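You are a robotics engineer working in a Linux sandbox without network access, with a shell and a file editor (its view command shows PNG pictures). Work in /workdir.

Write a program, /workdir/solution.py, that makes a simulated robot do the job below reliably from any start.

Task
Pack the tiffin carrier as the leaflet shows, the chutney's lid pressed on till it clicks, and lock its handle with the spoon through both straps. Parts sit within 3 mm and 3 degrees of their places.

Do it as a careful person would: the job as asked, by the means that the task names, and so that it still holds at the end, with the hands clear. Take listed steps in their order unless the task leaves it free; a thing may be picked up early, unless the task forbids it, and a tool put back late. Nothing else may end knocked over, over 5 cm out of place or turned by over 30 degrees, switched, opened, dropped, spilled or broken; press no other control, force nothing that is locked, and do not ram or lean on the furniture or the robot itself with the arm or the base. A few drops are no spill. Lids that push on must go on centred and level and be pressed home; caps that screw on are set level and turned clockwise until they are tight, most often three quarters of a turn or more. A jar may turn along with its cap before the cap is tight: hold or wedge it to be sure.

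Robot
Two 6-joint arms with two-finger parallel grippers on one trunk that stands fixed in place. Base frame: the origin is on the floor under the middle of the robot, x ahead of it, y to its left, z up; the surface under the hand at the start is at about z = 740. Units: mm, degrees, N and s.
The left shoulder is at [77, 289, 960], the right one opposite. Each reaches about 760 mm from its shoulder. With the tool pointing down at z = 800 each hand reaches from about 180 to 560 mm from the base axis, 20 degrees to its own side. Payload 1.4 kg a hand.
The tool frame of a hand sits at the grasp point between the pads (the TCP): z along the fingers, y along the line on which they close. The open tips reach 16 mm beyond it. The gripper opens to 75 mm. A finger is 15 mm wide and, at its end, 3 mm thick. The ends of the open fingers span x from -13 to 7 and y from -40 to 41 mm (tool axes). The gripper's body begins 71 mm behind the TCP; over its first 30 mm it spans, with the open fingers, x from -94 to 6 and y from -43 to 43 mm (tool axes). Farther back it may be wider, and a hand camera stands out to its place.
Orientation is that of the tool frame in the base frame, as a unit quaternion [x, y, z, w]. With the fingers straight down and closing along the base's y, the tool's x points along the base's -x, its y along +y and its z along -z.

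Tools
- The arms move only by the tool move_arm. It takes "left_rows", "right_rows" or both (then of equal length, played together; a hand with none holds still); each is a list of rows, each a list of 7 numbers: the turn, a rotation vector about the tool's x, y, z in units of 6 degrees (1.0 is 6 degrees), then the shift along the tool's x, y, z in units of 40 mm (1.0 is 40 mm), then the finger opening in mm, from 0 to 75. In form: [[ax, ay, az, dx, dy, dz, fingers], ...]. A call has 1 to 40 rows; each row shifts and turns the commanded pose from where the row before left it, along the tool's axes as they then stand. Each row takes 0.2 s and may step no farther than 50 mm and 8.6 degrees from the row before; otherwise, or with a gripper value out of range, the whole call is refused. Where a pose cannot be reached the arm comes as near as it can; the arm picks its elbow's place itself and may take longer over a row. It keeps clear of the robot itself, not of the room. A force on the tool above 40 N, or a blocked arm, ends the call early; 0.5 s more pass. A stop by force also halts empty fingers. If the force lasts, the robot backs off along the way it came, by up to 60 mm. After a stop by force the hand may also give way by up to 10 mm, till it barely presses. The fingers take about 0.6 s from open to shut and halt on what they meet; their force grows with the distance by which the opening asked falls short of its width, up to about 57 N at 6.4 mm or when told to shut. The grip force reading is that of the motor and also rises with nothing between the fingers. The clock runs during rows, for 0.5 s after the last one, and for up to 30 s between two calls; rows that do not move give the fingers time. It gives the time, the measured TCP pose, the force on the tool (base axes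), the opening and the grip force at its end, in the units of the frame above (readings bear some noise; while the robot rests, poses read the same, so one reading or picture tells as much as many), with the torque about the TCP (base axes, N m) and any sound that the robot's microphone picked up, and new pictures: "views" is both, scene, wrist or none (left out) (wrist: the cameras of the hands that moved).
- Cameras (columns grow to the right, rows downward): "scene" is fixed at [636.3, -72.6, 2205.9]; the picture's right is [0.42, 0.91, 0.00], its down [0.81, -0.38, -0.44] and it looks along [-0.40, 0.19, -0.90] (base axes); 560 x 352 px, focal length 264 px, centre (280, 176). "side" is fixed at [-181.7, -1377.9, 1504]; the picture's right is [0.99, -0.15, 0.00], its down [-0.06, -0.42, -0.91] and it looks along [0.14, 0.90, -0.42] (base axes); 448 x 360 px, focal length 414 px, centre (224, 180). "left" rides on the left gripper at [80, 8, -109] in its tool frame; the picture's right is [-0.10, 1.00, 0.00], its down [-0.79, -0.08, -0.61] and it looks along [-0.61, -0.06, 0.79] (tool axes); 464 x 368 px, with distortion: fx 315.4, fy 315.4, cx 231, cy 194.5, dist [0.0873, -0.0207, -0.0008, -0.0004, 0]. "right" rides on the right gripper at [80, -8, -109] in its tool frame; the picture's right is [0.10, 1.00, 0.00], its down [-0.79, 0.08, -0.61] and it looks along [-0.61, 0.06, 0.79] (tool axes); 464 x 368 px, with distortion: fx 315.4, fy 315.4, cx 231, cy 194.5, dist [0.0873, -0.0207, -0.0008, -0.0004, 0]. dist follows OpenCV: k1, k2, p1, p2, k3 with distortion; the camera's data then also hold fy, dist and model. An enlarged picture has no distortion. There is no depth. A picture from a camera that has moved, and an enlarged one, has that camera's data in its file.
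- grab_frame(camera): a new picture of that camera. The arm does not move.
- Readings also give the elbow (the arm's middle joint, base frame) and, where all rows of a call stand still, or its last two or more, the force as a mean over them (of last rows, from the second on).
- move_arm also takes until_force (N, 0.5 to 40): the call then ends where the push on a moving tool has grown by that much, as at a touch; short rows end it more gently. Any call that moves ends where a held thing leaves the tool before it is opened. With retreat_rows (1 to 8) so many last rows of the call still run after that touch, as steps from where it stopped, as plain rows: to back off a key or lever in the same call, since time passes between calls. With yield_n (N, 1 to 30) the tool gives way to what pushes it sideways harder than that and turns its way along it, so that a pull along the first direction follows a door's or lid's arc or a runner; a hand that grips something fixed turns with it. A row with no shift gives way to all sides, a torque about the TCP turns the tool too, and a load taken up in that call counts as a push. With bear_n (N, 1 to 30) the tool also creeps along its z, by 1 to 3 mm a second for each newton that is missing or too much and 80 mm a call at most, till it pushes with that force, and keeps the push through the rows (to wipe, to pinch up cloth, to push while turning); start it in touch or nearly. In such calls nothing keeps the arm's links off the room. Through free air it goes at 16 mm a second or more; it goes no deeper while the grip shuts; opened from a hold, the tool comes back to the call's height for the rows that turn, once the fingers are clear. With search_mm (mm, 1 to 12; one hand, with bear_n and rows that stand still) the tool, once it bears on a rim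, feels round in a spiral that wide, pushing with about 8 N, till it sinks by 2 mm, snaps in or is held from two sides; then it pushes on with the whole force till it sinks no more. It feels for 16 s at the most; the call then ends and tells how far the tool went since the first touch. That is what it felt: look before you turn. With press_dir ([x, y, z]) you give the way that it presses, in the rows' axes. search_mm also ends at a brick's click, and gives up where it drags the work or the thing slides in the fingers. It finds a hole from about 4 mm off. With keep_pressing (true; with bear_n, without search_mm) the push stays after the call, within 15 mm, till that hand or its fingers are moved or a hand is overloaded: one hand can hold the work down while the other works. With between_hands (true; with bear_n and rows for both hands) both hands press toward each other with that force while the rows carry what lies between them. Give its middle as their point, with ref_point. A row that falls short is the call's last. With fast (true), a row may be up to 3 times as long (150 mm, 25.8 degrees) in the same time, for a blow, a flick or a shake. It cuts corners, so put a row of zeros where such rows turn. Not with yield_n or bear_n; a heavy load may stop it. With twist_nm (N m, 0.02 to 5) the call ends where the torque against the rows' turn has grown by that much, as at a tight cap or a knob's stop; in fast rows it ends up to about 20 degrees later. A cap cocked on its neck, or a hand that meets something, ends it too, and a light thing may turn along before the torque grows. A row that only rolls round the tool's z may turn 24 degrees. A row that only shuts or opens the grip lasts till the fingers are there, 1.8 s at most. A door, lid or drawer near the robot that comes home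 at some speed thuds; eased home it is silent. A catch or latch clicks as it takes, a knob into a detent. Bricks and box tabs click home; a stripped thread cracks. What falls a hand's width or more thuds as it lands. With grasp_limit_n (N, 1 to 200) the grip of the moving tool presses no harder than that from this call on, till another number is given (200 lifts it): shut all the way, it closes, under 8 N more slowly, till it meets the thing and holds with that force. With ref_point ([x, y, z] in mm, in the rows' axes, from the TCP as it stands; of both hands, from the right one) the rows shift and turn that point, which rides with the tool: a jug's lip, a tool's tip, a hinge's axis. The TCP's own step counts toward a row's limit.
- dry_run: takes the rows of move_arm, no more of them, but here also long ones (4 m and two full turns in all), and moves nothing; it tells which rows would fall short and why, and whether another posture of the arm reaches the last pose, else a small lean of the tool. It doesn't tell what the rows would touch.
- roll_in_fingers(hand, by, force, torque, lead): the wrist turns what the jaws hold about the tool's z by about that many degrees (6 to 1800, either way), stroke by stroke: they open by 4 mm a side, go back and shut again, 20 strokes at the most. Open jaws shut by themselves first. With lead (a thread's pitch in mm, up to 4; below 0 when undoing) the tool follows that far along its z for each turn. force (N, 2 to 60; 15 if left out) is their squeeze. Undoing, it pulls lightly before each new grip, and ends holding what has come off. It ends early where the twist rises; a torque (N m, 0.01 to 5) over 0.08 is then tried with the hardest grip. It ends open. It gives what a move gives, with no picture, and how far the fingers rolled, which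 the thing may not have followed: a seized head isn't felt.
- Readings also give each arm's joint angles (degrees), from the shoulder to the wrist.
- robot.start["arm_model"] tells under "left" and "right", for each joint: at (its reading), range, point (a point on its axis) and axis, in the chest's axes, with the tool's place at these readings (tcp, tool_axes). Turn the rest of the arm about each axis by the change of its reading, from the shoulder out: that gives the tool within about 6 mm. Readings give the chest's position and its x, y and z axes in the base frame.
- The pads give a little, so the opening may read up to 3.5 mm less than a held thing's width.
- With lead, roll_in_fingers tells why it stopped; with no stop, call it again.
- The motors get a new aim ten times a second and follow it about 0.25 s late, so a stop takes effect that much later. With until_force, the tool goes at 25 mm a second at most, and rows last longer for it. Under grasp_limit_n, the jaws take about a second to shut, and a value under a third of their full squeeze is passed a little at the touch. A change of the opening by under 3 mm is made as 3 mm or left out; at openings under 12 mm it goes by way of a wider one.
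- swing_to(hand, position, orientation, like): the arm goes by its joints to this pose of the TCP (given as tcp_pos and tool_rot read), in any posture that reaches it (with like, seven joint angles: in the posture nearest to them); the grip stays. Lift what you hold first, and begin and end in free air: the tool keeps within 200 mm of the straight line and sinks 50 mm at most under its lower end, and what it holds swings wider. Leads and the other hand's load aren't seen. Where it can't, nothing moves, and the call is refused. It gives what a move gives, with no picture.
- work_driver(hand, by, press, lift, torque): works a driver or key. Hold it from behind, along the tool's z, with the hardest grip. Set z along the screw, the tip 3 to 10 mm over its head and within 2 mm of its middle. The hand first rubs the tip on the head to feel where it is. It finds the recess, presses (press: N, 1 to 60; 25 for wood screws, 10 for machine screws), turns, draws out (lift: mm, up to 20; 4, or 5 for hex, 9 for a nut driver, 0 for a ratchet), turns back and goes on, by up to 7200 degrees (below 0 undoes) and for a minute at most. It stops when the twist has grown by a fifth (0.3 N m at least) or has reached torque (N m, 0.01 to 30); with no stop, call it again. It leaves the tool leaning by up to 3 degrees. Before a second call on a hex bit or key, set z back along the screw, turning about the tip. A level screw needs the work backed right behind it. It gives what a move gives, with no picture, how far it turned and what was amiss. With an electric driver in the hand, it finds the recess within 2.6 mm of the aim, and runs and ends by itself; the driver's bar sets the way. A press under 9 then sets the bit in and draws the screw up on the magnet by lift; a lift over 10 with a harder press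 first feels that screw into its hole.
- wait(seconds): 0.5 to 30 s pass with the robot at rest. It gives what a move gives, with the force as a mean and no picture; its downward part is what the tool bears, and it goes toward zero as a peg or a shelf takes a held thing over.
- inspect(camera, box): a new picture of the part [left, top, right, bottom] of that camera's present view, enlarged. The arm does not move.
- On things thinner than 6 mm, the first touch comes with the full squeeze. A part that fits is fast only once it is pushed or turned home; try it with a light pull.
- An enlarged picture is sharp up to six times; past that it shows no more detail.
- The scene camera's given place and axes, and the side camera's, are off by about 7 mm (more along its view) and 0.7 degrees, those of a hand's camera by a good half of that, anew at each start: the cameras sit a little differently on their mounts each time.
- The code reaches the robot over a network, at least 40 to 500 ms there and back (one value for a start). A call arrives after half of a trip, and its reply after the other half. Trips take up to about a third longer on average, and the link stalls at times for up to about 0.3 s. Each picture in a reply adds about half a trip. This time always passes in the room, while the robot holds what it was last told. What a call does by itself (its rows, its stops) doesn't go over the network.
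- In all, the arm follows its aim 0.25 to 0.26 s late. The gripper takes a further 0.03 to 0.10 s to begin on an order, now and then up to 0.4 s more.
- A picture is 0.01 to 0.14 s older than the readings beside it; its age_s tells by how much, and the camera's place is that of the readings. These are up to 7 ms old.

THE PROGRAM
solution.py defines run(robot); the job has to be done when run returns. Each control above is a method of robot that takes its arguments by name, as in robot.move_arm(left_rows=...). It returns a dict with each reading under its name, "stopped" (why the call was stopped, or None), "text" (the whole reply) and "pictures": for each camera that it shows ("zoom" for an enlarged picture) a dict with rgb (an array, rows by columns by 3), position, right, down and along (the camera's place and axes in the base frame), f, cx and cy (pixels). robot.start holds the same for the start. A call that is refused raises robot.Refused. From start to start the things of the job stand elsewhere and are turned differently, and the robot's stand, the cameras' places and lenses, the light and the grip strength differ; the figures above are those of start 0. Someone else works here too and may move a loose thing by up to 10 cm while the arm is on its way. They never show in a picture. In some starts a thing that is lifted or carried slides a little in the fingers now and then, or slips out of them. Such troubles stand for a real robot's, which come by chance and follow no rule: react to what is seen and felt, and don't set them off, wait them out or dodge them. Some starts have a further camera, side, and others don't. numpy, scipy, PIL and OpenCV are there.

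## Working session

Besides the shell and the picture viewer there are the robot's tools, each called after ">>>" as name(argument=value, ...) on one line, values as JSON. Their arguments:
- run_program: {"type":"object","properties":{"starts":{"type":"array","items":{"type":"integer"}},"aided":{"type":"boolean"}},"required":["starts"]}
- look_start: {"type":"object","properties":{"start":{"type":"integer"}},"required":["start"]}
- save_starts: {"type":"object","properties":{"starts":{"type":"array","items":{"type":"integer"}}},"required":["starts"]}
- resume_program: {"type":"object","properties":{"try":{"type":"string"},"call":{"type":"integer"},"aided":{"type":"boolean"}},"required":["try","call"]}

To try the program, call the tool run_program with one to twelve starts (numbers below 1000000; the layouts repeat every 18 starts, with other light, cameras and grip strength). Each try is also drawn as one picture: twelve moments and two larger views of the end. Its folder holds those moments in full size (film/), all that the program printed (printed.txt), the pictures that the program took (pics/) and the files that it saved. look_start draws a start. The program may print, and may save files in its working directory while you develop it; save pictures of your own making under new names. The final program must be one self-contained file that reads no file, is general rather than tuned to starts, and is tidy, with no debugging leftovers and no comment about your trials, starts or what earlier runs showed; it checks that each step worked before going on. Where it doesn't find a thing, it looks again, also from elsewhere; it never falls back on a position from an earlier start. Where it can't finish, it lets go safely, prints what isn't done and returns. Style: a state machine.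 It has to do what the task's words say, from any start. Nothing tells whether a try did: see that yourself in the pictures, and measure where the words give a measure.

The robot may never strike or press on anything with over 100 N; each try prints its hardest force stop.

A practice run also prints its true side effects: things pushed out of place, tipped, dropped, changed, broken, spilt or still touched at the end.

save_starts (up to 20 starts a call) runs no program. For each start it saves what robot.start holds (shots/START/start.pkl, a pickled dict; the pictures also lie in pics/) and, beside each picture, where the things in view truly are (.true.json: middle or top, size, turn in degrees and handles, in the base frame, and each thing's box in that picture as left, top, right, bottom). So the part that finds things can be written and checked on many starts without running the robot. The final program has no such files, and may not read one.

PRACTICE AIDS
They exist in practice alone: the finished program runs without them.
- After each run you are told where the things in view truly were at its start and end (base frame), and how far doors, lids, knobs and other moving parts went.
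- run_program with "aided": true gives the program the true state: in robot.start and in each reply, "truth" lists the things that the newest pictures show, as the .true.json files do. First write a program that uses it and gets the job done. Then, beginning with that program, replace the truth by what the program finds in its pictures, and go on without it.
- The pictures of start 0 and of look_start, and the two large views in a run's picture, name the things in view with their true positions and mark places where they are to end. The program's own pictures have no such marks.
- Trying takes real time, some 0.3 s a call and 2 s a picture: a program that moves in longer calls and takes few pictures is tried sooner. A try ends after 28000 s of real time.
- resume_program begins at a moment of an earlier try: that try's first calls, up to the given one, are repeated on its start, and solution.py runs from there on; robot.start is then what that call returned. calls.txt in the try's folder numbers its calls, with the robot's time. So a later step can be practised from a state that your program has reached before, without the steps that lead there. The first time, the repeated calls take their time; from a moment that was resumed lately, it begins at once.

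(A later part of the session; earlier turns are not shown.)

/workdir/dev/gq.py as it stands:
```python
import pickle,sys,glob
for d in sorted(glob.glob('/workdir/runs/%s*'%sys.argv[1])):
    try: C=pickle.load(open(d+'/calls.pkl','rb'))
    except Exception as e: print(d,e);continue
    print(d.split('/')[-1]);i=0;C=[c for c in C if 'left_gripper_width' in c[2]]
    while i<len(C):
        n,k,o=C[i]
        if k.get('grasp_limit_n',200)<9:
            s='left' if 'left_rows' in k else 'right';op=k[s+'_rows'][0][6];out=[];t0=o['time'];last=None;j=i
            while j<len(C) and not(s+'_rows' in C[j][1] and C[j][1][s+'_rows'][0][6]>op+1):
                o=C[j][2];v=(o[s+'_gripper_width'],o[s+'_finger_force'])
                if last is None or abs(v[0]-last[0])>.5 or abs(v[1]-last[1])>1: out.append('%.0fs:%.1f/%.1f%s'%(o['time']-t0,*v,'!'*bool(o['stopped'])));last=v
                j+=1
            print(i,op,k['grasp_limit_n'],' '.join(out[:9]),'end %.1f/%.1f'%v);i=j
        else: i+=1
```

```bash
cd /workdir; sed -n 270,520p src/k_packer.py
```

```text
    def measure_load(self, views, spread):
        self.align(views, turned_by=0.3)
        refit_load(self.room, self.move.arm, views, spread)

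    def lower(self):
        """Lowers the held thing to its place, lining it up just above. Food goes as far down as there
        is room for the fingers."""
        room, arm = self.room, self.move.arm
        shape, point, rise = arm.held.shape, arm.grasp[:3, 3], (self.way[-2] - self.way[-1])[2, 3]

        def hand_at(height):
            return shift(z=height) @ hand_for(arm, self.target() if self.direct else self.goal, self.way[-1])

        hover, into_tin = HOVER + 6 * (shape is CAP), self.direct and shape in CONTENTS
        if into_tin and shape.soft:
            heights = np.arange(2 - HOVER, 1)
            gaps = room.clearance(np.array([hand_at(height) for height in heights]), arm.grip.release)
            hover = heights[np.minimum(gaps, 2.5).argmax()]
        arm.way_back[-1] = hand_at(rise)
        watched = self.placings[self.number] or grazing((self.way[-1] @ arm.mount)[:3, 3], self.way[-1][:3, 3])
        if self.direct and watched:
            self.watch()
        self.placings[self.number] += self.direct
        arm.glide(hand_at(rise - 6))
        arm.settle(hand_at(rise - 6), 0.8, point, loose=EZ)
        if not arm.creep(hand_at(hover), 20, 1.1, point):
            raise Setback("the %s is held up" % shape.name)
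        if into_tin and not watched:
            self.measure_carrier([arm.look_at(self.landmarks())])
        arm.settle(hand_at(hover), 0.5, point, tries=10, loose=EZ)
        if not (into_tin and shape.soft):
            arm.creep(hand_at(0 if shape.soft else -1.5), 20, 1, point, tries=1)
        return self.release

    def release(self):
        """Opens the fingers and draws them straight up, away from what they held."""
        arm, (thing,) = self.move.arm, self.room.loads()
        level = (self.place(self.number) if self.direct else self.goal)[2, 3]
        thing.pose = upright([*transform(thing.pose, thing.shape.middle * EZ)[:2], level], heading_of(thing.pose[:3, 0]))
        self.room.things.append(thing)
        arm.held, self.unchecked = None, thing if self.direct else None
        self.relays[self.number] += not self.direct
        rise = 40 if thing.shape is SPOON else (arm.way_back[-1] - arm.pose)[2, 3]
        arm.way_back[0 if thing.shape is SPOON else -1:] = [shift(z=rise) @ arm.pose]
        arm.fingers(arm.grip.release)
        leave(arm)
        arm.fingers(75)
        if thing.shape is SPOON and not self.direct:
            self.forget(thing)
        return self.choose

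    def thread(self):
        """Pushes the spoon through the straps' holes. It keeps sagging in the fingers, so the other
        hand watches its tip all the way into each hole."""
        room, arm = self.room, self.move.arm

        def advance(tip_x, height=3.0):
            goal = self.target() @ shift(tip_x - SPOON_TIP[0], 0, height) @ inverse(arm.grasp)
            return arm.creep(goal, 20, 1.0, transform(arm.grasp, SPOON_TIP))

        def line_up(tip_x, points, aligned):
            for _ in range(6):
                advance(tip_x)
                view = room.look(aligned.arm, points)
                view.pose, view.hand = aligned.pose, aligned.hand
                refit_load(room, arm, [view], [0.3, 0.3, 0.3, 0.1, 0.6, 0.1], scales=[1])
                tip = transform(inverse(self.target()) @ arm.pose @ arm.grasp, SPOON_TIP)
                if np.all(np.abs(tip - [tip_x, 0, SPOON_TIP[2] + 3]) < [2.5, 2, 1.2]):
                    break

        self.placings[self.number] += 1
        for face, stops in ((64.8, (16, 4)), (-62.2, (10, 4))):
            points = transform(self.target(), grid(face + np.arange(-10, 31, 8), [-13, 0, 13], [7]))
            for _ in range(4):
                advance(face + stops[0])
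                views = room.views_of(points, FROM_ABOVE, FROM_BESIDE)
                self.measure_load(views, [1, 0.5, 0.5, 0.5, 1.2, 0.5])
                for stop in stops:
                    line_up(face + stop, points, views[-1])
                if advance(face - 6):
                    break
            else:
                raise Setback("the spoon is held up")
            room.park()
        advance(SPOON_TIP[0], 1.5)
        arm.settle(shift(z=1) @ self.target() @ inverse(arm.grasp), 0.7, tries=6)
        return self.release

    def press(self):
        """Presses on the middle of the chutney's lid, harder and harder, until it clicks."""
        room, cap = self.room, self.packed[CAP_STEP]
        arm, way = self.planner.pressing(cap)
        if not way:
            raise Setback("no hand can press on the chutney's lid")
        planned = cap.pose
        arm.fingers(0, 10)
        enter(room, arm, way[:-1])
        refit(room, cap, [arm.look_at(cap.skin)], [1.5, 1.5, 1, 0, 0, 0])
        touch = cap.pose @ inverse(planned) @ way[-1]
        point = transform(inverse(touch) @ cap.pose, CAP.top * EZ)
        arm.creep(shift(z=6) @ touch, 30, 0.8, point, tries=8)
        arm.glide(touch, step=3)
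        rest, self.unchecked = arm.q, self.packed.pop(CAP_STEP)
        for force in range(4, 38, 3):
            arm.bear(rest, point, -force * EZ)
            self.clicked = any(sound in arm.reply["text"] for sound in ("click", "snap"))
            if self.clicked:
                break
        arm.bear(rest, point, 0 * EZ)
        leave(arm)
        arm.fingers(75)
        if not self.clicked:
            raise Setback("the chutney's lid has not clicked")
        return self.check

    def check(self):
        """Looks where the thing has come to lie, and whether those beside it still are in their places."""
        room, thing = self.room, self.unchecked
        parts = {n: t for n, t in self.packed.items() if thing.shape in CONTENTS and t.pose[2, 3] > self.top().pose[2, 3]}
        parts[self.number] = thing
        tops = [thinned(t.skin[t.shape.skin[:, 2] > 0.7 * t.shape.top], 12) for t in parts.values()]
        views = room.views_of(np.vstack([self.landmarks(), *tops]), FROM_ABOVE, FROM_ABOVE)
        self.measure_carrier(views)
        for part in reversed(parts.values()):
            tilt = 0 if part.shape.soft else 1.5
            seen = refit(room, part, views, [2, 2, 1.5, tilt, tilt, 0 if part.shape in ROUND else 1.5])
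            if part is thing and not seen:
                raise Setback("the %s is hidden" % thing.shape.name)
        self.packed[self.number], self.unchecked = thing, None
        for number, part in parts.items():
            placings, fresh = self.placings[number], part is thing and self.slides(part.shape)
            allowed = 6 if placings >= MOST_PLACINGS else 1.45 + 0.15 * placings if fresh else 2.3
            self.misses[number] = 0 if part.shape is CUP and thing.shape is CAP else self.miss(number, part)
            if self.misses[number] > allowed:
                del self.packed[number]
        return self.choose

    def forget(self, thing):
        """Notes that a thing has to be looked for."""
        if thing in self.room.things:
            self.missing += [(thing.shape, thing.pose[:3, 3])] * (thing.shape is not REST)
            if thing is not self.room.frame:
                self.room.things.remove(thing)
                self.packed = {number: part for number, part in self.packed.items() if part is not thing}
                self.unchecked = None if thing is self.unchecked else self.unchecked

    def recover(self):
        """Backs the hands out, sees what they still hold, and takes the job up again."""
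        for arm in self.arms:
            if arm.held:
                arm.fingers(arm.opening, arm.grip.force)
                if not arm.grip.holds(arm):
                    self.missing.append((arm.held.shape, transform(arm.pose, arm.grasp[:3, 3])))
                    arm.fingers(arm.grip.release)
                    arm.held = None
            leave(arm)
            if not arm.held and arm.opening < 75:
                arm.fingers(75)
        count = self.setbacks[self.number]
        if self.room.loads():
            if self.missing:
                return self.search
            with suppress(Setback):
                self.room.park()
            self.goal = self.target()
            self.way = self.direct and count % 3 and count < MOST_SETBACKS and self.planner.onward(self.move.arm, self.goal)
            return self.sight if self.way else self.put_aside
        if count >= MOST_SETBACKS:
            return self.give_up
        return self.survey if not self.room.frame else self.choose if count % 3 else self.review

    def review(self):
        """Looks over the whole table for loose things that are no longer where they were."""
        room = self.room
        with room.keeping_above(TIN.top):
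            views = room.tour(with_leaflet=False)
        for thing in [thing for thing in room.things if not room.on_carrier(thing.pose)]:
            try:
                refit(room, thing, best_views(views, thing, 6), [2, 2, 1, 0, 0, 0 if thing.shape in ROUND else 1.5])
            except Lost:
                self.forget(thing)
        return self.choose

    def look_around(self, spot, radius, shape):
        """Views of the surroundings of a spot, from well above whatever may stand there, and their area."""
        with self.room.keeping_above(max(shape.top, TIN.top)):
            views = self.room.views_of(np.r_[spot[:2], TABLE_Z + shape.top / 2] + radius * around(16), *[FROM_ABOVE] * 3)
        return views, spot[:2] + np.array([[-1], [1]]) * (radius + shape.radius + 40)

    def search(self):
        """Looks for a thing around where it last was, then all over the table, then at what resembles it."""
        room, (shape, last), levels = self.room, self.missing[-1], [self.place(self.number)[2, 3]]
        if shape is FRAME:
            return self.search_carrier
        known = [room.fixtures[1], *room.things]

        def near(spot):
            views, area = self.look_around(spot, 110, shape)
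            return find(shape, views, known, 1, area, None if shape is TIN else room.frame.middle, levels, least=1.05)

        found = last is not None and near(last)
        if not found:
            with room.keeping_above(TIN.top):
                views = room.tour(with_leaflet=False)
            for _, guess in likely_poses(shape, views, known, WHOLE_TABLE, levels)[:5]:
                found = found or near(transform(guess, shape.middle))
        if not found:
            raise Setback("the %s is not to be seen" % shape.name)
        room.add(found)
        self.missing.pop()
        unmoved = last is not None and length(found[0].pose[:3, 3] - last) < 8 and not room.on_carrier(found[0].pose)
        return self.recover if room.loads() else self.review if unmoved and self.setbacks[self.number] else self.choose

    def search_carrier(self):
        room, top, old = self.room, self.top(), self.room.frame.pose
        views, area = self.look_around(room.frame.middle, 130, FRAME)
        others = [thing for thing in room.things if not room.on_carrier(thing.pose)]
        new = find_carrier((top.pose - old)[2, 3] + top.shape.rings[-1][3], views, others, area)
        if new is None:
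            raise Setback("the carrier is not to be seen")
        self.shift_carrier(max(turned(FRAME, new, 180), key=lambda at: at[:3, 0] @ old[:3, 0]) @ inverse(old))
        self.missing.pop()
        return self.recover if room.loads() else self.choose

    def give_up(self):
        """Sets down what a hand still holds, right below where it is."""
        for arm in self.arms:
            if arm.held:
                raised, height = arm.pose, self.room.loads()[0].skin[:, 2].min() - TABLE_Z
                with suppress(Setback, self.robot.Refused):
                    arm.creep(shift(z=-height) @ raised, 10, 3, tries=0)
                with suppress(Setback, self.robot.Refused):
                    arm.fingers(arm.grip.approach)
                    arm.glide(raised)
                arm.held = None
        return self.report

    def report(self):
        undone = [step.shape.name + (" off its place" if number in self.packed else " not packed")
                  for number, step in enumerate(LEAFLET) if number not in self.packed or self.misses[number] > 3]
        undone += ["chutney lid not pressed on"] * (not self.clicked)
        print("Not done: " + ", ".join(undone) if undone else "The carrier is packed and locked.")


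def run(robot):
    Packer(robot).run()
```

```bash
cd /workdir; cat src/j_hands.py src/bb_parts.py
```

```text
# ----------------------------------------------------------------------------------------------
# Taking things up and putting them down, by the sight of the hand that does it
# ----------------------------------------------------------------------------------------------

class Lost(Setback):
    """A thing is not where it was."""

    def __init__(self, thing):
        super().__init__("the %s is not where it was" % thing.shape.name)
        self.thing = thing


def grazing(eye, point):
    """Whether an eye is too low over a point to tell how far away it is."""
    return unit(eye - point)[2] < 0.56


def refit(room, thing, views, spread, axes=None, original=None, scales=(1, 3)):
    """Measures a thing's pose anew, close to where it is thought to be. False if it is hidden."""
    others, fits = [other for other in room.things + room.loads() if other not in (thing, original)], []
    for scale in scales:
        fits.append(Fit(thing.shape, thing.pose, views, scale * np.array(spread), others, axes))
        if fits[0].seen < 0.11:
            return False
        if fits[-1].support > 0.85:
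            break
    fit = fits[np.argmax([fit.support * (fit.seen >= 0.11) - 0.05 * i for i, fit in enumerate(fits)])]
    if fit.support < 0.55:
        raise Lost(thing)
    eye = views[0].pose[:3, 3]
    unsure = unit(eye - thing.middle) * (len(views) == 1 and not spread[3] and grazing(eye, thing.middle))
    thing.pose = shift(*unsure * (unsure @ (thing.pose - fit.pose)[:3, 3])) @ fit.pose
    return True


def enter(room, arm, way):
    """Brings the hand through free air to the first of some poses and then along the others."""
    room.travel(arm, arm.joints_for(way[0]))
    arm.way_back = way[:1]
    for tool in way[1:]:
        arm.glide(tool)
        arm.way_back.append(tool)


def leave(arm):
    """Takes the hand back into free air by the way it came."""
    if arm.way_back:
        arm.creep(arm.way_back.pop(), 30, 2.5, tries=1)
    while arm.way_back:
        arm.glide(arm.way_back.pop(), step=10)


def seize(room, move):
    """Closes a hand on a thing, looking at it twice on the way."""
    arm, thing, grip = move.arm, move.thing, move.grip
    *way, tool = move.to_thing
    arm.fingers(move.opening)
    enter(room, arm, way)
    planned, back = thing.pose, unit((way[-1] - tool)[:3, 3])
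    for distance in (30, 0):
        refit(room, thing, [arm.look_at(thing.skin)], [2.5, 2.5, 0.7, 0, 0, 0 if thing.shape in ROUND else 1.5])
        change = thing.pose @ inverse(planned)
        if length((change @ tool - tool)[:3, 3]) > 7:
            raise Setback("the %s has moved" % thing.shape.name)
        arm.way_back[-1], goal = change @ way[-1], change @ tool
        if not arm.creep(shift(*distance * back) @ goal, 16 + distance, 1.0, tries=4):
            raise Lost(thing)
    arm.settle(goal, 1.1, tries=5)
    arm.fingers(grip.hold, grip.force)
    if not grip.holds(arm):
        arm.fingers(move.opening)
        raise Lost(thing)
    arm.held, arm.grip = thing, grip
    arm.grasp = shift(*(inverse(arm.pose) @ goal)[:3, 3] * [1, 0, 1]) @ inverse(move.grasp)
    room.things.remove(thing)


def refit_load(room, arm, views, spread, scales=(1, 3)):
    """Measures how the held thing lies between the pads, along which it may slide and turn."""
    shape = arm.held.shape
    if not arm.grip.holds(arm):
        raise Setback("the %s has slipped out of the fingers" % shape.name)
    squeezed = [[middle, (radii[0], arm.width / 2 + 0.4, radii[2])] for middle, radii in shape.balls]
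    thing = Thing(Shape(shape.name, balls=squeezed, soft=True) if shape.soft else shape, arm.pose @ arm.grasp)
    refit(room, thing, views, spread, arm.pose, arm.held, scales)
    arm.grasp = inverse(arm.pose) @ thing.pose


def look_in_hand(room, arm, scales):
    view = arm.look_at(transform(arm.pose @ arm.grasp, arm.held.shape.skin))
    refit_load(room, arm, [view], arm.grip.slack, scales)


def hand_for(arm, place, planned):
    """The hand's pose that puts the held thing at a place, turned as planned as far as it may be."""
    shape, as_planned = arm.held.shape, planned @ arm.grasp
    if shape.soft:
        return shift(*transform(place, shape.middle) - transform(as_planned, shape.middle)) @ planned
    alike = turned_like(place, as_planned)
    if shape not in ROUND:
        alike = place @ upright(np.zeros(3), 180.0 * (place[:3, 0] @ as_planned[:3, 0] < 0))
    return alike @ inverse(arm.grasp)
def rectangle(x0, x1, half_width, z):
    return [(x0, -half_width, z), (x1, -half_width, z), (x1, half_width, z), (x0, half_width, z), (x0, -half_width, z)]


def strap_face(x):
    side = [(x, 11, 8), (x, 11, 140), (x, 11, 161.3), (x, 6, 168)]
    hole = [(x, -6.2, 150), (x, -6.2, 158), (x, 6.2, 158), (x, 6.2, 150), (x, -6.2, 150)]
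    return [side + [(x, -y, z) for x, y, z in side[::-1]], hole]


FRAME = Shape("frame", rings=[(0, 65, 0, 3), (58, 61, 2, 7)],
              boxes=both_ends([[(62.2, -11, 0), (64.8, 11, 150)], [(62.2, -11, 150), (64.8, -6.2, 161.3)],
                               [(62.2, 6.2, 150), (64.8, 11, 161.3)], [(62.2, -8, 158), (64.8, 8, 165)],
                               [(62.2, -6, 165), (64.8, 6, 168)]]),
              circles=[(65, 3)], lines=both_ends(strap_face(62.2) + strap_face(64.8)))
FRAME_FOOT = Shape("frame's foot", rings=FRAME.rings, circles=[(65, 3), (61, 7), (58, 7)])
STRAP_EDGES = Shape("straps", rings=FRAME.rings, lines=both_ends(strap_face(63.5)), spacing=6)
TIN = Shape("tin", rings=[(0, 56.2, 0, 5), (57.2, 60, 5.6, 46.8)], circles=[(59.4, 47), (57.8, 47), (60, 5.6)])
LID = Shape("lid", rings=[(0, 56.2, 0, 5), (57.2, 60, 5.6, 16.8)], circles=[(59.4, 17), (57.8, 17), (60, 5.6)])
CUP = Shape("chutney cup", rings=[(0, 19, 0, 2.2), (0, 22, 2.2, 25), (20.8, 22, 25, 27.6)],
            circles=[(22, 27.6), (20.8, 27.6), (22, 2.2)])
CAP = Shape("chutney lid", rings=[(0, 23.3, 0, 11.4), (23, 24, 0, 10.6), (24, 24.8, 0, 2)],
            circles=[(24, 10.8), (24.8, 0.2)])
PADDU = Shape("paddu", balls=[[(0, 0, 13), (19.75, 19.75, 14.5)]], soft=True)
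IDLI = Shape("idli", balls=[[(0, 0, 10), (22.9, 22.9, 11.2)]], soft=True)
LADDU = Shape("laddu", balls=[[(0, 0, 15), (16.7, 16.7, 16.7)]], soft=True)
HANDLE = Shape("handle",
               boxes=[[(-60.2, -17, 0), (60.2, 17, 3)]] + both_ends([
                   [(66.8, -17, 0), (74.5, 17, 3)], [(60.2, 12.4, 0), (66.8, 17, 3)], [(60.2, -17, 0), (66.8, -12.4, 3)]]),
               rods=[[(-38, 0, 38), (38, 0, 38), 9]] + both_ends(
                   [[end, (39.7, 0.9 * y, 22), 2] for y in (-11.5, 11.5) for end in ((40, y, 3), (37, 0, 36))]),
               lines=[rectangle(-74.5, 74.5, 17, 3)] + both_ends([rectangle(60.2, 66.8, 12.4, 3)]))
# The spoon's origin is the point of its shaft that ends up over the middle of the carrier.
SHAFT = [(81, 4), (-43, 4), (-83, 4), (-90, 1.5)]
SPOON = Shape("spoon", boxes=[[(-83, -4, 0), (81, 4, 3)], [(-90, -1.5, 0), (-83, 1.5, 3)],
                              [(84, -8, -1), (117, 8, 2.9)], [(91, -12, -4), (110, 12, 2.9)]],
              lines=[[(x, y, z) for x, y in SHAFT] + [(x, -y, z) for x, y in SHAFT[::-1]] for z in (0.3, 3)]
              + [around(24)[1:] * [-20.3, 14, 0] + [100.3, 0, 3]])
REST = Shape("spoon rest", boxes=[[(-49, -18, 0), (49, 18, 4)]] + both_ends([[(49, -20, 0), (59, 20, 15)]]),
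             lines=both_ends([rectangle(49, 59, 20, 15)]) + [[(-49, y, 4), (49, y, 4)] for y in (-18, 18)])

STAND_X, STAND_Z = 152, 872
STAND = Thing(Shape("robot's stand", boxes=[[(-90, -450, 812), (STAND_X, 450, STAND_Z)]],
                    rods=[[(-70, 0, STAND_Z), (-70, 0, 1500), 45]]), np.eye(4))
WRIST = (-44, 0, -171)
PALM = Shape("palm and camera", boxes=[[(-94, -43, -63), (8, 43, -101)], [(-44, -18, -112), (80, 18, -135)]],
             rods=[[(-44, 0, -100), (-44, 0, -200), 33], [(87, -28, -119), (87, 28, -119), 23]])
# Sections of a finger: z, x of its back and front, y of its pad and outside from the pad's end.
FINGER = np.array([[16, -6, 6.3, 0, 2], [0, -20, 6.5, 0, 5], [-9, -28, 6.8, 0, 6.5], [-20, -38, 7.2, 0.6, 11],
                   [-30, -47, 7.6, 1.2, 15.5], [-40, -59, 8, 1.8, 20], [-48, -76, 8.4, 2.4, 23.5],
                   [-53, -94, 8.6, 2.7, 26], [-70, -94, 9, 3, 26]])


def finger_corners(opening):
    """Corners by finger, section and corner."""
    z, back, front, pad, outside = FINGER.T
    corners = np.stack([np.c_[x, y + opening / 2, z] for x, y in
                        [(back, pad), (front, pad), (front, outside), (back, outside)]], 1)
    return np.array([corners, corners * [1, -1, 1]])


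class Hand:
    """The shape of a hand in its tool frame."""
    middle, size = np.array([8.0, 0, -92]), 165

    def __init__(self, opening):
        self.opening = opening

    def distance(self, points):
        x, y, z = np.moveaxis(points, -1, 0)
        back, front, pad, outside = (np.interp(-z, -FINGER[:, 0], column) for column in FINGER.T[1:])
        y = np.abs(y) - self.opening / 2
        fingers = beyond(np.maximum(0.75 * (back - x), x - front), np.maximum(pad - y, 0.95 * (y - outside)),
                         np.maximum(z - FINGER[0, 0], FINGER[-1, 0] - z))
        return np.minimum(fingers, PALM.distance(points))


def hand_points(opening):
    """A coarse cloud of points on the hand."""
    return np.vstack([grid([-94, -43, 8], [-43, 0, 43], [-63, -101, -150]), grid([-80, -10], [-35, 35], [-200]),
                      grid([70, 104], [-28, 28], [-102, -136]), finger_corners(opening)[:, [0, 2, 4, 7, 8]].reshape(-1, 3)])
```

```bash
cd /workdir; awk '$1>=95 && $1<=135' runs/045_start47/trace.txt | cut -c1-170; echo ......; awk '$1>=236 && $1<=400' runs/045_start47/trace.txt | grep -v ' F[0-9]' | cut -c1-150
```

```text
103 -- orient 42 444
103 -- choose 42 444
103 == MOVE 0 tin l 50,30,0 -93,30,0 m-0.4 
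104 fingers l (24,) 24.5 0.1
106 F0 tin [50] [353.8 291.4 739.9] d [1.1 -0.3 -0.7 0 0 0.] sup 0.99 seen 0.69 [0.1 0.2 0.2 0 0 0.]
109 settle l [387.8 240.8 811.3] [-0.4 -0.3 0.5 -0.1 -0.1 -0.2] F [2.8 -1.3 -0.6]
110 F1 tin [51] [354.9 292.2 739.7] d [1.1 0.8 -0.2 0 0 -0.] sup 0.97 seen 0.54 [0.2 0.2 0.2 0 0 0.]
114 settle l [391.3 244.6 797.7] [0.4 0 -0.3 0 -0.1 0.1] F [2.5 -1.5 -1.]
118 settle l [395.3 248.7 783.6] [-0.3 0.6 -0.2 0.2 0 0.1] F [2.2 -1.6 -1.7]
118 settle l [395.3 248.7 783.6] [-0.3 0.6 -0.2 0.2 0 0.1] F [2.2 -1.6 -1.7]
119 fingers l (0, 200) 2.5 52.7
121 !! move_arm stopped in row 8 (left hand): the held thing left the tool; the commanded pose is now the measured one ['stopped in row 8 (left hand): the held thing left
121 !! Setback: the left arm was stopped: stopped in row 8 (left hand): the held thing left the tool; the commanded pose is now the measured one
121 -- recover 43 444
122 fingers l (0.0, 200) 0.0 36.9
123 fingers l (13,) 13.0 0.1
124 fingers l (75,) 74.5 0.0
124 -- choose 43 444
124 -- search 43 444
130 F2 tin [52, 53, 54] [345.1 279.6 740.4] d [0.1 0.5 -1.6 0 0 -0.] sup 0.96 seen 2.38 [0.2 0.2 0.2 0 0 0.]
130 F3 tin [52, 53, 54] [345.1 279.6 740.4] d [0.1 0.4 -2.6 0 0 -0.] sup 0.95 seen 2.38 [0.2 0.2 0.2 0 0 0.]
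130 F4 tin [53, 54, 52] [413.2 130 735.5] d [-3.8 6.9 -6.5 0 0 -0.] sup 0.35 seen 1.19 [0.4 0.5 0.4 0 0 0.]
130 F5 tin [53, 54, 52] [408.3 129 740.1] d [-5.7 5.9 -2.9 0 0 0.] sup 0.34 seen 1.32 [0.4 0.4 0.4 0 0 0.]
130 -- choose 46 444
132 == MOVE 0 tin l 10,30,0 -93,30,0 m-0.4 
133 fingers l (24,) 23.8 0.0
135 F6 tin [55] [337.9 142.2 740.] d [1 0.4 0 0 0 -0.] sup 0.97 seen 0.69 [0.2 0.1 0.2 0 0 0.]
......
236 !! OFF [-1 -1.7 0.3] t0.0 [1]
236 -- choose 62 444
237 == NUDGE 2 paddu l 2,0,-10 2,0,-10 m0.0 
238 fingers l (42,) 41.8 0.0
243 settle l [465.7 -3.2 802.8] [-0.4 0.2 -1.2 0.1 -0.1 0.2] F [1.9 -1 0.4]
249 settle l [466.3 -3 787.3] [1.7 -1.7 1.4 -0.2 -0.4 0.] F [1.2 -0.4 1.4]
252 settle l [467.2 -3 772.9] [0.3 -0.8 -0.5 0.1 -0.2 -0.3] F [-6.4 3.4 1.]
252 settle l [467.2 -3 772.9] [0.3 -0.8 -0.5 0.1 -0.2 -0.3] F [-6.4 3.4 1.]
253 fingers l (30, 3) 32.8 5.2
255 settle l [469 -4.6 774.5] [-0.1 -0.2 0.6 0 0.1 0.1] F [-1 1.7 -1.5]
255 -- release 63 444
256 fingers l (42,) 41.8 0.0
257 settle l [468.9 -4.8 801.6] [-0.5 -0.7 -0.6 0 0.1 0.] F [-2 0.8 -2.]
258 settle l [468.9 -4.8 827.9] [-0.5 -0.2 0.1 -0.1 0.1 -0.1] F [-5.6 1.9 -1.2]
260 fingers l (75,) 74.9 0.0
260 -- choose 63 444
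260 -- check 63 444
264 == PLACED [0.1 -0.1 -0.3] t0.0 [1]
264 -- choose 66 444
265 == MOVE 1 paddu r -50,25,-10 122,25,-10 m-4.7 
266 fingers r (51,) 51.1 0.0
270 settle r [315.5 -222.9 795.7] [0.3 -0.3 -0.5 0.1 -0.1 0.] F [0.6 0.9 0.2]
272 settle r [317.4 -227.5 781.4] [-0.1 0.2 0.4 0.2 -0.2 -0.1] F [0 0.9 2.5]
273 settle r [319 -231.7 767.6] [0.6 0.4 0.2 0.2 -0.2 -0.1] F [-1 1.1 1.9]
273 settle r [319 -231.7 767.6] [0.6 0.4 0.2 0.2 -0.2 -0.1] F [-1 1.1 1.9]
274 fingers r (30, 3) 33.1 8.4
276 settle r [315.7 -222.2 805.9] [0.1 -0.5 -0.7 0 0 -0.1] F [0.2 -0.8 -2.]
277 settle r [312.3 -212.9 829.4] [0.3 -0.5 -0.7 0 -0.2 0.1] F [0.1 -0.4 -2.2]
278 !! Setback: the paddu has slipped out of the fingers
278 -- recover 68 444
279 fingers r (30.0, 3) 30.6 6.7
280 fingers r (42,) 41.8 0.0
281 fingers r (75,) 74.9 0.1
281 -- choose 68 444
281 -- search 68 444
287 -- choose 71 444
289 == MOVE 1 paddu r 30,25,-10 122,25,-10 m-4.7 
290 fingers r (51,) 50.8 0.1
292 !! Setback: the paddu is not where it was
292 -- recover 73 444
293 settle r [476.7 -360.7 828.4] [-0.6 0.6 -0.8 0 0.1 -0.] F [-1 -0.8 0.8]
294 fingers r (75,) 74.9 0.0
294 -- choose 73 444
294 -- search 73 444
301 -- choose 76 444
305 == MOVE 1 paddu r 100,25,-10 122,25,-10 m-4.7 
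306 fingers r (51,) 50.8 0.0
309 settle r [312.8 -233 796.] [-0.5 0.4 0.5 0.3 -0.2 0.1] F [0 -1.3 2.5]
311 settle r [313.4 -228.6 782.1] [-0.2 -0.4 -0.1 -0.1 0 -0.2] F [-0.4 -1.8 1.6]
312 settle r [314.5 -224.7 767.7] [-0.2 -0.3 1.1 0 0 -0.2] F [-0.5 -1 2.]
313 settle r [314.5 -224.7 767.7] [0.1 -0.2 0.1 0 -0.1 0.1] F [-2.5 -0.7 0.4]
314 fingers r (30, 3) 36.0 1.1
316 settle r [312.6 -234.6 805.7] [0.7 0.3 0.3 0.1 -0.1 0.1] F [-0.1 1.5 -2.9]
317 settle r [310.8 -244.4 829.6] [0.6 -0.6 -0.4 0 0.1 0.1] F [-0.7 0.5 -2.3]
318 -- sight 79 444
320 -- bring 79 444
323 -- lower 80 444
327 !! Setback: no free way for the left arm
327 -- recover 87 444
328 fingers r (30.0, 3) 32.0 5.4
329 settle r [485.8 32.4 833.3] [0.7 1.4 0.8 0.1 -0.1 0.] F [5 3.3 0.]
330 -- put_aside 91 444
330 -- bring 91 444
332 -- lower 91 444
336 settle r [318.9 -243 816.4] [-0.3 -0.7 0.5 -0.1 0.2 0.] F [0.3 0.4 -1.1]
337 settle r [318.8 -243.5 803.1] [0.1 -0.3 -0.3 -0.1 0.1 0.] F [0.7 -0.4 0.8]
338 settle r [318.9 -243.3 789.2] [0 -0.6 0 0 0.2 -0.3] F [-0.7 -0.2 2.]
339 settle r [318.9 -243 775.4] [0.2 -0.3 0.2 0 0 -0.2] F [0.9 -0.4 1.4]
339 settle r [318.9 -243 775.4] [0.2 -0.3 0.2 0 0 -0.2] F [0.9 -0.4 1.4]
340 settle r [318.9 -243 767.4] [0.2 -0.3 0.6 -0.1 0.1 -0.] F [-1 -1.2 1.5]
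340 -- release 91 444
341 fingers r (42,) 42.1 0.1
342 settle r [318.8 -243.4 795.1] [0.6 0.1 -0.1 0 0.1 0.] F [-0.7 -1.5 -1.6]
343 settle r [319.1 -243.3 822.4] [0 0.1 -0.1 0 0.2 0.] F [0 -0.5 -2.4]
344 fingers r (75,) 74.9 0.1
344 -- choose 91 444
346 == MOVE 1 paddu r 20,0,15 -28,0,15 m-6.4 
347 fingers r (51,) 51.1 0.0
350 settle r [323.7 -324.5 798.7] [0.6 -0.2 0.5 0 -0.1 0.1] F [0.8 -0.8 1.6]
352 settle r [323 -322.3 784.2] [0.1 -0.4 -0.1 0 0 0.1] F [-0.5 -1.2 2.2]
353 settle r [321.7 -319.9 769.3] [-0.3 -0.5 -0.5 -0.1 -0.1 0.2] F [0.3 -1.4 1.2]
353 settle r [321.7 -319.9 769.3] [-0.3 -0.5 -0.5 -0.1 -0.1 0.2] F [0.3 -1.4 1.2]
354 fingers r (30, 3) 35.6 2.3
356 settle r [324 -325.6 808.2] [-1.1 1.1 -0.5 0 -0.2 -0.] F [0.2 0.8 -1.4]
357 settle r [325.6 -330.6 833.3] [-1.3 0.1 -0.4 0 0.3 0.2] F [-0.1 0.7 -2.4]
358 -- sight 93 444
360 -- bring 94 444
362 -- lower 94 444
364 settle r [481.1 35.5 828.4] [-0.1 -0.1 -1.4 0 0.2 -0.1] F [0.6 0.9 -1.9]
366 settle r [481 35.4 811.1] [0.4 0.1 -0.7 0 0.1 -0.1] F [-3.4 -2.1 1.6]
368 settle r [481 35.4 795.3] [-0.5 -0.6 0.1 0.1 0 -0.1] F [-6.9 -4 0.4]
369 settle r [481.1 35.5 779.4] [0.5 -0.2 1.7 0.2 -0.1 -0.1] F [1.5 0 2.2]
373 settle r [482.5 35.7 779.4] [0.1 0.1 -1.1 0.2 -0.1 0.1] F [6.7 3.8 -1.5]
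373 -- release 94 444
374 fingers r (42,) 42.5 0.0
375 settle r [482.7 35.9 806.4] [-0.7 -0.1 -1.3 -0.1 0.2 -0.] F [0.3 -0.1 -2.3]
376 settle r [482.6 35.8 834.4] [0.8 1.1 1.9 0.2 -0.3 0.] F [3.1 1 -0.3]
378 fingers r (75,) 74.9 0.0
378 -- choose 94 444
378 -- check 94 444
382 == PLACED [-0.3 0.2 0.1] t0.0 
382 -- choose 97 444
383 == MOVE 4 paddu r 95,10,0 55,10,0 m-0.2 RELAY
384 fingers r (51,) 51.1 0.1
387 settle r [320.9 -243.8 798.1] [-0.1 -0.9 0.5 0.1 0 -0.] F [0.6 0.3 1.5]
389 settle r [320.8 -242.3 783.6] [-0.2 -0.3 0.1 0 -0.1 0.1] F [0 -0.3 2.]
391 settle r [320.8 -239.9 768.6] [-0.4 0.2 -0.7 -0.1 0.2 0.1] F [-2.4 -1.3 0.8]
391 settle r [320.8 -239.9 768.6] [-0.4 0.2 -0.7 -0.1 0.2 0.1] F [-2.4 -1.3 0.8]
392 fingers r (30, 3) 35.6 1.8
393 !! move_arm stopped in row 6 (right hand): the held thing left the tool; the commanded pose is now the measured one ['stopped in row 6 (right hand
393 !! Setback: the right arm was stopped: stopped in row 6 (right hand): the held thing left the tool; the commanded pose is now the measured one
393 -- recover 100 444
394 fingers r (30.0, 3) 30.2 0.0
395 fingers r (42,) 42.1 0.0
396 settle r [321.1 -243.5 808.2] [-1.2 -1.2 -0.5 -0.1 0.3 0.1] F [-1.1 0.1 -2.6]
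397 settle r [321.4 -247.4 833.2] [0 -0.8 0.1 0 -0.1 -0.] F [-0.3 1.3 -2.6]
398 fingers r (75,) 74.9 0.1
398 -- choose 100 444
398 -- search 100 444
```

```bash
cd /workdir/dev; python3 gq.py 045_start47 | cut -c1-330 | head -30; sed -n 1,75p ../src/i_plan.py
```

```text
045_start47
135 30.0 3 0s:35.3/4.8 2s:34.9/2.9 end 34.9/3.0
178 30.0 3 0s:32.8/5.2 end 32.8/5.9
195 30.0 3 0s:33.1/8.4 2s:32.0/4.8 6s:30.6/7.0 end 30.6/6.7
225 30.0 3 0s:36.0/1.1 2s:32.0/5.6 end 32.0/5.7
257 30.0 3 0s:35.6/2.3 2s:31.3/6.1 end 31.3/6.3
287 30.0 3 0s:35.6/1.8 2s:30.2/0.1! end 30.2/0.0
304 30.0 3 0s:34.9/4.2 2s:34.9/3.1 16s:34.6/2.0 18s:34.6/3.2 end 34.6/3.1
338 30.0 3 0s:34.9/4.4 2s:34.6/3.4 end 34.6/3.3
374 30.0 3 0s:34.9/1.4 2s:32.0/4.6 end 32.0/4.9
448 36.0 3 0s:43.2/2.7 end 43.2/2.1
495 36.0 3 0s:43.6/3.3 end 43.6/3.1
526 36.0 3 0s:41.8/4.6 end 41.8/4.6
562 36.0 3 0s:41.8/3.7 end 41.8/3.6
604 36.0 3 0s:42.8/5.0 end 42.8/5.3
726 24.0 2 0s:31.7/7.4 2s:31.7/5.4 end 31.7/6.2
757 24.0 2 0s:31.0/6.2 end 31.0/5.5
781 24.0 2 0s:31.0/4.3 6s:31.0/5.4 end 31.0/4.9
807 24.0 2 0s:31.7/5.7 end 31.7/5.4
# ----------------------------------------------------------------------------------------------
# Planning how a thing is taken up and put down
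# ----------------------------------------------------------------------------------------------

class Grip:
    """The ways in which a shape can be held: the hand's poses on it, each with a cost.

    The point of the thing lies between the pads at one of some spots, the best first: x and z in the
    hand's axes. The openings are those on the way in and on the way out. slack is how far the thing
    may lie off its pose in the hand's axes. The fingers stay above the floor."""

    def __init__(self, point, spots, width, openings, slack, force=200, headings=(0,), rolls=(0,), roll_cost=1.0, floor=0.5):
        self.approach, self.release = openings
        self.width, self.hold, self.force, self.slack = width, max(0, width - 10), force, slack
        *angles, rank = grid(headings, np.arange(-25, 46, 5), rolls, range(len(spots))).T
        x, z = np.transpose(spots)[:, rank.astype(int)]
        grasps = pose(hand_rotation(*angles), point) @ pose(at=-np.c_[x, 0 * x, z])
        costs = ((angles[1] - 10) / 45) ** 2 + roll_cost * (angles[2] / 20) ** 2 + rank
        free = transform(grasps, finger_corners(self.approach).reshape(-1, 3))[..., 2].min(1) > floor
        self.grasps, self.costs = grasps[free], costs[free]

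    def holds(self, arm):
        return self.hold + 0.8 < arm.width < self.width + 2.5


BY_WALL, ACROSS, AS_BALL = (1.2, 0.3, 1.2, 0.5, 1, 0), (1, 0.2, 1, 0.5, 1.5, 0), (1.2, 0, 1.2, 0, 0, 0)
# The fingers pass a low force limit by a few newtons, so that for food is well under what dents it.
GRIPS = {
    TIN: Grip((0, 58.6, 39), [(-3.6, 7)], 2.8, (24, 13), BY_WALL, headings=(0, 180)),
    LID: Grip((0, 58.6, 13.5), [(-1.6, 12)], 2.8, (24, 13), BY_WALL, headings=(0, 180)),
    PADDU: Grip((0, 0, 13), [(-1.5, 11)], 40, (51, 42), AS_BALL, force=3, rolls=np.arange(-15, 16, 5)),
    IDLI: Grip((0, 0, 10), [(-1.5, 11)], 46, (56, 48), AS_BALL, force=3, rolls=np.arange(-8, 9, 4), roll_cost=6),
    LADDU: Grip((0, 0, 15), [(-2, 10)], 34, (46, 36.5), AS_BALL, force=2, rolls=np.arange(-15, 16, 5)),
    CUP: Grip((0, 0, 20), [(-3.2, 8)], 44, (58, 51), ACROSS, force=15),
    CAP: Grip((0, 0, 8), [(-1.4, 12.5)], 48, (62, 55), ACROSS, force=12),
    HANDLE: Grip((0, 0, 38), [(-4, 6)], 18, (40, 32), (1, 0.3, 1, 1.5, 1, 0.4), rolls=np.arange(-60, 61, 10), roll_cost=0.15),
    SPOON: Grip((100.5, 0, 2), [(-2.5, 9), (-2, 11)], 28, (44, 38), (1, 0.3, 1, 2, 2, 2),
                headings=(0, 180), rolls=(-4, 0, 4), roll_cost=25, floor=-12),
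}
# A spoon that lies too far off to be taken by its bowl is first brought nearer by its shaft.
RELAY_GRIPS = {**GRIPS, SPOON: Grip((28, 0, 1.5), [(-2, 12)], 8, (20, 18), (1, 0.3, 1, 6, 2, 1), force=15,
                                    headings=(0, 180), rolls=np.arange(-40, 41, 4), roll_cost=0.5, floor=-13)}
SPOON_RESTS = 3.5  # height of the shaft of a spoon that lies on the table
SPOON_FALLS = 5.5  # how much higher it is let go
NO_WAY = -99.0
MOST_BRUSH = 1.8   # how far a finger may push a loose thing aside, where there is no better way


class Move(NamedTuple):
    """A thing's way to a place. The hand's poses lead from free air to the thing and to the place."""
    arm: Arm
    thing: Thing
    grip: Grip
    opening: float
    grasp: np.ndarray
    to_thing: list
    to_place: list
    merit: float


def turned(shape, at, step):
    """The poses in which a shape would look the same."""
    yaws = np.arange(0, 360, step if shape in ROUND else 360 if shape is SPOON else 180)
    return at @ upright(np.zeros(3), yaws)


class Planner:
    """Chooses arm, grasp and heading so that the hand is within reach and clear at both ends."""

    def __init__(self, room):
        self.room, self.failed = room, []

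    def merits(self, arm, tools, opening, back, without):
        """How good poses of the hand are, from 0 downward: clear, within reach, and not shutting the other arm in."""
        flat, merits = tools.reshape(-1, 4, 4), np.full(tools.shape[:-2], NO_WAY)
```

```bash
cd /workdir/dev; for s in 23 33 35 36 39 44 46 48 50; do python3 gq.py 045_start$s | cut -c1-130 ; done; cat gq.py
```

```text
045_start23
137 30.0 3 0s:36.5/3.1 2s:33.1/5.1 end 33.1/4.8
171 30.0 3 0s:36.5/2.5 17s:35.8/2.3 end 35.8/2.2
208 30.0 3 0s:35.0/5.4 2s:34.6/3.7 end 34.6/3.9
243 30.0 3 0s:35.0/5.0 2s:34.8/3.9 end 34.8/3.6
267 30.0 3 0s:35.3/2.1 end 35.3/1.8
353 36.0 3 0s:41.8/4.6 end 41.8/4.7
383 36.0 3 0s:43.4/3.5 end 43.4/3.6
431 36.0 3 0s:41.5/4.3 16s:41.5/3.2 41s:41.5/4.5 49s:41.5/3.3 66s:41.5/4.4 69s:41.5/3.4 end 41.5/3.4
478 36.0 3 0s:43.9/2.7 end 43.9/2.8
597 24.0 2 0s:31.4/2.2 end 31.4/2.4
636 24.0 2 0s:31.7/3.6 end 31.7/3.5
661 24.0 2 0s:32.9/2.1 end 32.9/1.4
045_start33
115 30.0 3 0s:34.1/8.5 2s:33.2/4.3 end 33.2/4.3
155 30.0 3 0s:35.6/2.3 2s:32.6/6.2 4s:32.6/4.9 55s:32.6/6.1 end 32.6/6.0
194 30.0 3 0s:35.6/1.9 2s:31.7/6.7 end 31.7/6.7
240 30.0 3 0s:33.7/8.9 2s:32.8/4.6 end 32.8/4.4
314 36.0 3 0s:44.0/1.6 18s:44.0/2.9 32s:44.0/1.6 end 44.0/2.3
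347 36.0 3 0s:43.8/4.2 end 43.8/4.5
385 36.0 3 0s:43.3/4.0 end 43.3/4.4
504 24.0 2 0s:30.8/5.8 end 30.8/5.0
537 24.0 2 0s:31.7/3.9 end 31.7/3.4
045_start35
106 30.0 3 0s:36.2/1.2 2s:32.9/5.8 end 32.9/5.5
148 30.0 3 0s:34.6/9.7 2s:32.9/4.4 end 32.9/4.2
188 30.0 3 0s:35.1/1.7 2s:31.6/5.2 39s:31.6/6.4 end 31.6/5.6
219 30.0 3 0s:34.6/4.8 2s:34.3/3.1 end 34.3/3.3
288 36.0 3 0s:43.7/3.4 end 43.7/4.0
324 36.0 3 0s:43.5/3.4 6s:43.5/4.6 21s:43.5/3.4 27s:43.5/4.6 36s:43.5/3.5 end 43.5/3.5
364 36.0 3 0s:42.1/11.6 2s:42.1/7.4 end 42.1/6.7
398 36.0 3 0s:41.0/8.0 2s:41.3/6.9 end 41.3/6.9
420 36.0 3 0s:40.8/6.5 end 40.8/6.7
530 24.0 2 0s:31.3/2.4 end 31.3/3.1
561 24.0 2 0s:33.2/1.2 end 33.2/0.9
045_start36
127 30.0 3 0s:35.7/2.1 end 35.7/2.0
173 30.0 3 0s:35.7/2.3 end 35.7/2.8
206 30.0 3 0s:32.7/4.0 end 32.7/4.3
231 30.0 3 0s:35.0/2.6 2s:31.2/7.0 end 31.2/7.4
278 30.0 3 0s:35.0/4.9 2s:34.6/3.2 end 34.6/3.1
363 36.0 3 0s:44.1/2.8 end 44.1/2.4
395 36.0 3 0s:43.3/2.7 end 43.3/2.3
427 36.0 3 0s:41.8/6.3 7s:41.8/5.2 end 41.8/5.9
451 36.0 3 0s:41.8/5.4 4s:41.8/4.1 28s:41.8/5.4 52s:41.8/4.1 56s:41.8/5.2 58s:41.8/4.0 59s:41.8/5.3 end 41.8/4.9
546 24.0 2 0s:31.2/6.3 13s:30.8/4.9 end 30.8/4.6
578 24.0 2 0s:31.2/5.8 2s:31.2/6.9 end 31.2/6.8
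045_start39
117 30.0 3 0s:34.6/4.5 2s:34.3/2.7 end 34.3/2.9
146 30.0 3 0s:35.7/1.5 2s:32.5/5.2 end 32.5/5.3
188 30.0 3 0s:35.3/1.2 2s:31.8/4.3 end 31.8/4.4
220 30.0 3 0s:31.8/4.5 end 32.2/4.1
253 30.0 3 0s:35.3/9.8 2s:32.9/4.0 24s:32.9/2.5 45s:32.9/3.7 end 32.9/3.1
285 30.0 3 0s:34.3/10.4 2s:31.8/4.4 end 31.8/4.2
390 36.0 3 0s:42.3/5.7 end 42.3/5.7
421 36.0 3 0s:43.4/2.5 end 43.4/2.6
450 36.0 3 0s:43.4/2.7 end 43.4/2.5
570 24.0 2 0s:31.1/11.0 2s:31.5/6.2 end 31.5/6.3
607 24.0 2 0s:32.9/2.5 5s:32.9/1.3 end 32.9/2.2
638 24.0 2 0s:31.1/11.2 2s:31.1/6.4 41s:31.1/5.2 end 31.1/5.4
045_start44
129 30.0 3 0s:36.2/9.5 2s:33.1/4.2 end 33.1/4.1
162 30.0 3 0s:35.1/11.0 2s:33.1/4.3 end 33.1/4.9
205 30.0 3 0s:35.1/4.2 2s:34.5/2.5 13s:33.9/2.9 end 33.9/2.8
242 30.0 3 0s:35.7/4.1 2s:31.9/4.1 end 31.9/4.9
336 36.0 3 0s:41.5/4.7 7s:41.8/5.9 21s:41.5/4.5 end 41.5/5.0
372 36.0 3 0s:44.4/2.0 end 44.4/1.6
394 36.0 3 0s:43.5/4.1 end 43.5/3.9
422 36.0 3 0s:41.8/4.3 end 41.8/3.8
530 24.0 2 0s:31.0/11.8 2s:31.6/6.4 17s:31.3/5.3 end 31.3/5.8
567 24.0 2 0s:31.9/5.8 105s:31.9/4.7 end 31.9/5.0
618 24.0 2 0s:31.6/6.7 12s:32.2/3.1 end 32.2/3.3
045_start46
102 30.0 3 0s:35.5/2.7 17s:30.6/0.0! end 30.6/0.1
125 30.0 3 0s:36.3/1.9 end 36.3/2.2
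150 30.0 3 0s:35.1/4.6 2s:34.6/3.2 end 34.6/2.9
187 30.0 3 0s:36.3/1.9 2s:32.5/6.8 4s:32.5/5.6 11s:32.5/6.7 29s:32.5/5.6 end 32.5/6.4
231 30.0 3 0s:32.9/4.6 end 32.9/4.7
257 30.0 3 0s:35.4/2.1 44s:35.4/1.0 46s:35.4/2.3 end 35.4/1.9
353 36.0 3 0s:41.4/18.5 2s:42.1/6.8 end 42.1/6.6
388 36.0 3 0s:44.2/1.9 end 44.2/1.7
423 36.0 3 0s:42.1/7.7 2s:42.4/6.4 43s:42.4/7.8 45s:42.4/6.6 end 42.4/6.7
521 24.0 2 0s:30.8/6.0 38s:30.9/7.2 42s:30.9/5.9 end 30.9/5.9
561 24.0 2 0s:30.8/5.1 end 30.8/5.1
589 24.0 2 0s:31.3/2.9 end 31.3/2.5
045_start48
118 30.0 3 0s:35.7/2.6 4s:35.7/1.5 end 35.7/1.5
153 30.0 3 0s:36.0/1.3 2s:32.8/4.7 end 32.8/4.3
187 30.0 3 0s:35.1/6.0 2s:34.5/3.1 14s:30.7/7.4 end 30.7/6.8
213 30.0 3 0s:34.5/2.8 end 34.5/3.2
235 30.0 3 0s:35.7/1.6 24s:35.7/2.9 27s:35.7/1.5 32s:31.0/9.2 33s:31.0/5.9 end 31.0/5.9
272 30.0 3 0s:35.4/2.0 2s:32.2/5.9 end 32.2/5.7
310 30.0 3 0s:32.2/2.3 3s:32.2/3.4 end 32.2/3.5
395 36.0 3 0s:42.6/5.9 end 42.6/5.7
425 36.0 3 0s:43.2/2.6 end 43.2/2.4
457 36.0 3 0s:43.8/4.3 end 43.8/4.6
483 36.0 3 0s:42.0/9.8 2s:42.6/6.6 end 42.6/6.6
522 36.0 3 0s:44.1/1.9 end 44.1/1.4
045_start50
109 30.0 3 0s:35.7/2.7 6s:35.7/1.7 end 35.7/2.0
141 30.0 3 0s:36.5/2.2 2s:32.7/6.3 end 32.7/5.9
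174 30.0 3 0s:36.1/1.8 1s:32.3/6.3 end 32.3/6.0
200 30.0 3 0s:33.4/4.7 end 33.4/5.0
220 30.0 3 0s:35.3/5.7 2s:35.0/3.3 end 34.6/3.3
250 30.0 3 0s:34.6/3.9 2s:34.6/2.8 18s:30.4/0.1! end 30.4/0.1
import pickle,sys,glob
for d in sorted(glob.glob('/workdir/runs/%s*'%sys.argv[1])):
    try: C=pickle.load(open(d+'/calls.pkl','rb'))
    except Exception as e: print(d,e);continue
    print(d.split('/')[-1]);i=0;C=[c for c in C if 'left_gripper_width' in c[2]]
    while i<len(C):
        n,k,o=C[i]
        if k.get('grasp_limit_n',200)<9:
            s='left' if 'left_rows' in k else 'right';op=k[s+'_rows'][0][6];out=[];t0=o['time'];last=None;j=i
            while j<len(C) and not(s+'_rows' in C[j][1] and C[j][1][s+'_rows'][0][6]>op+1):
                o=C[j][2];v=(o[s+'_gripper_width'],o[s+'_finger_force'])
                if last is None or abs(v[0]-last[0])>.5 or abs(v[1]-last[1])>1: out.append('%.0fs:%.1f/%.1f%s'%(o['time']-t0,*v,'!'*bool(o['stopped'])));last=v
                j+=1
            print(i,op,k['grasp_limit_n'],' '.join(out[:9]),'end %.1f/%.1f'%v);i=j
        else: i+=1
```

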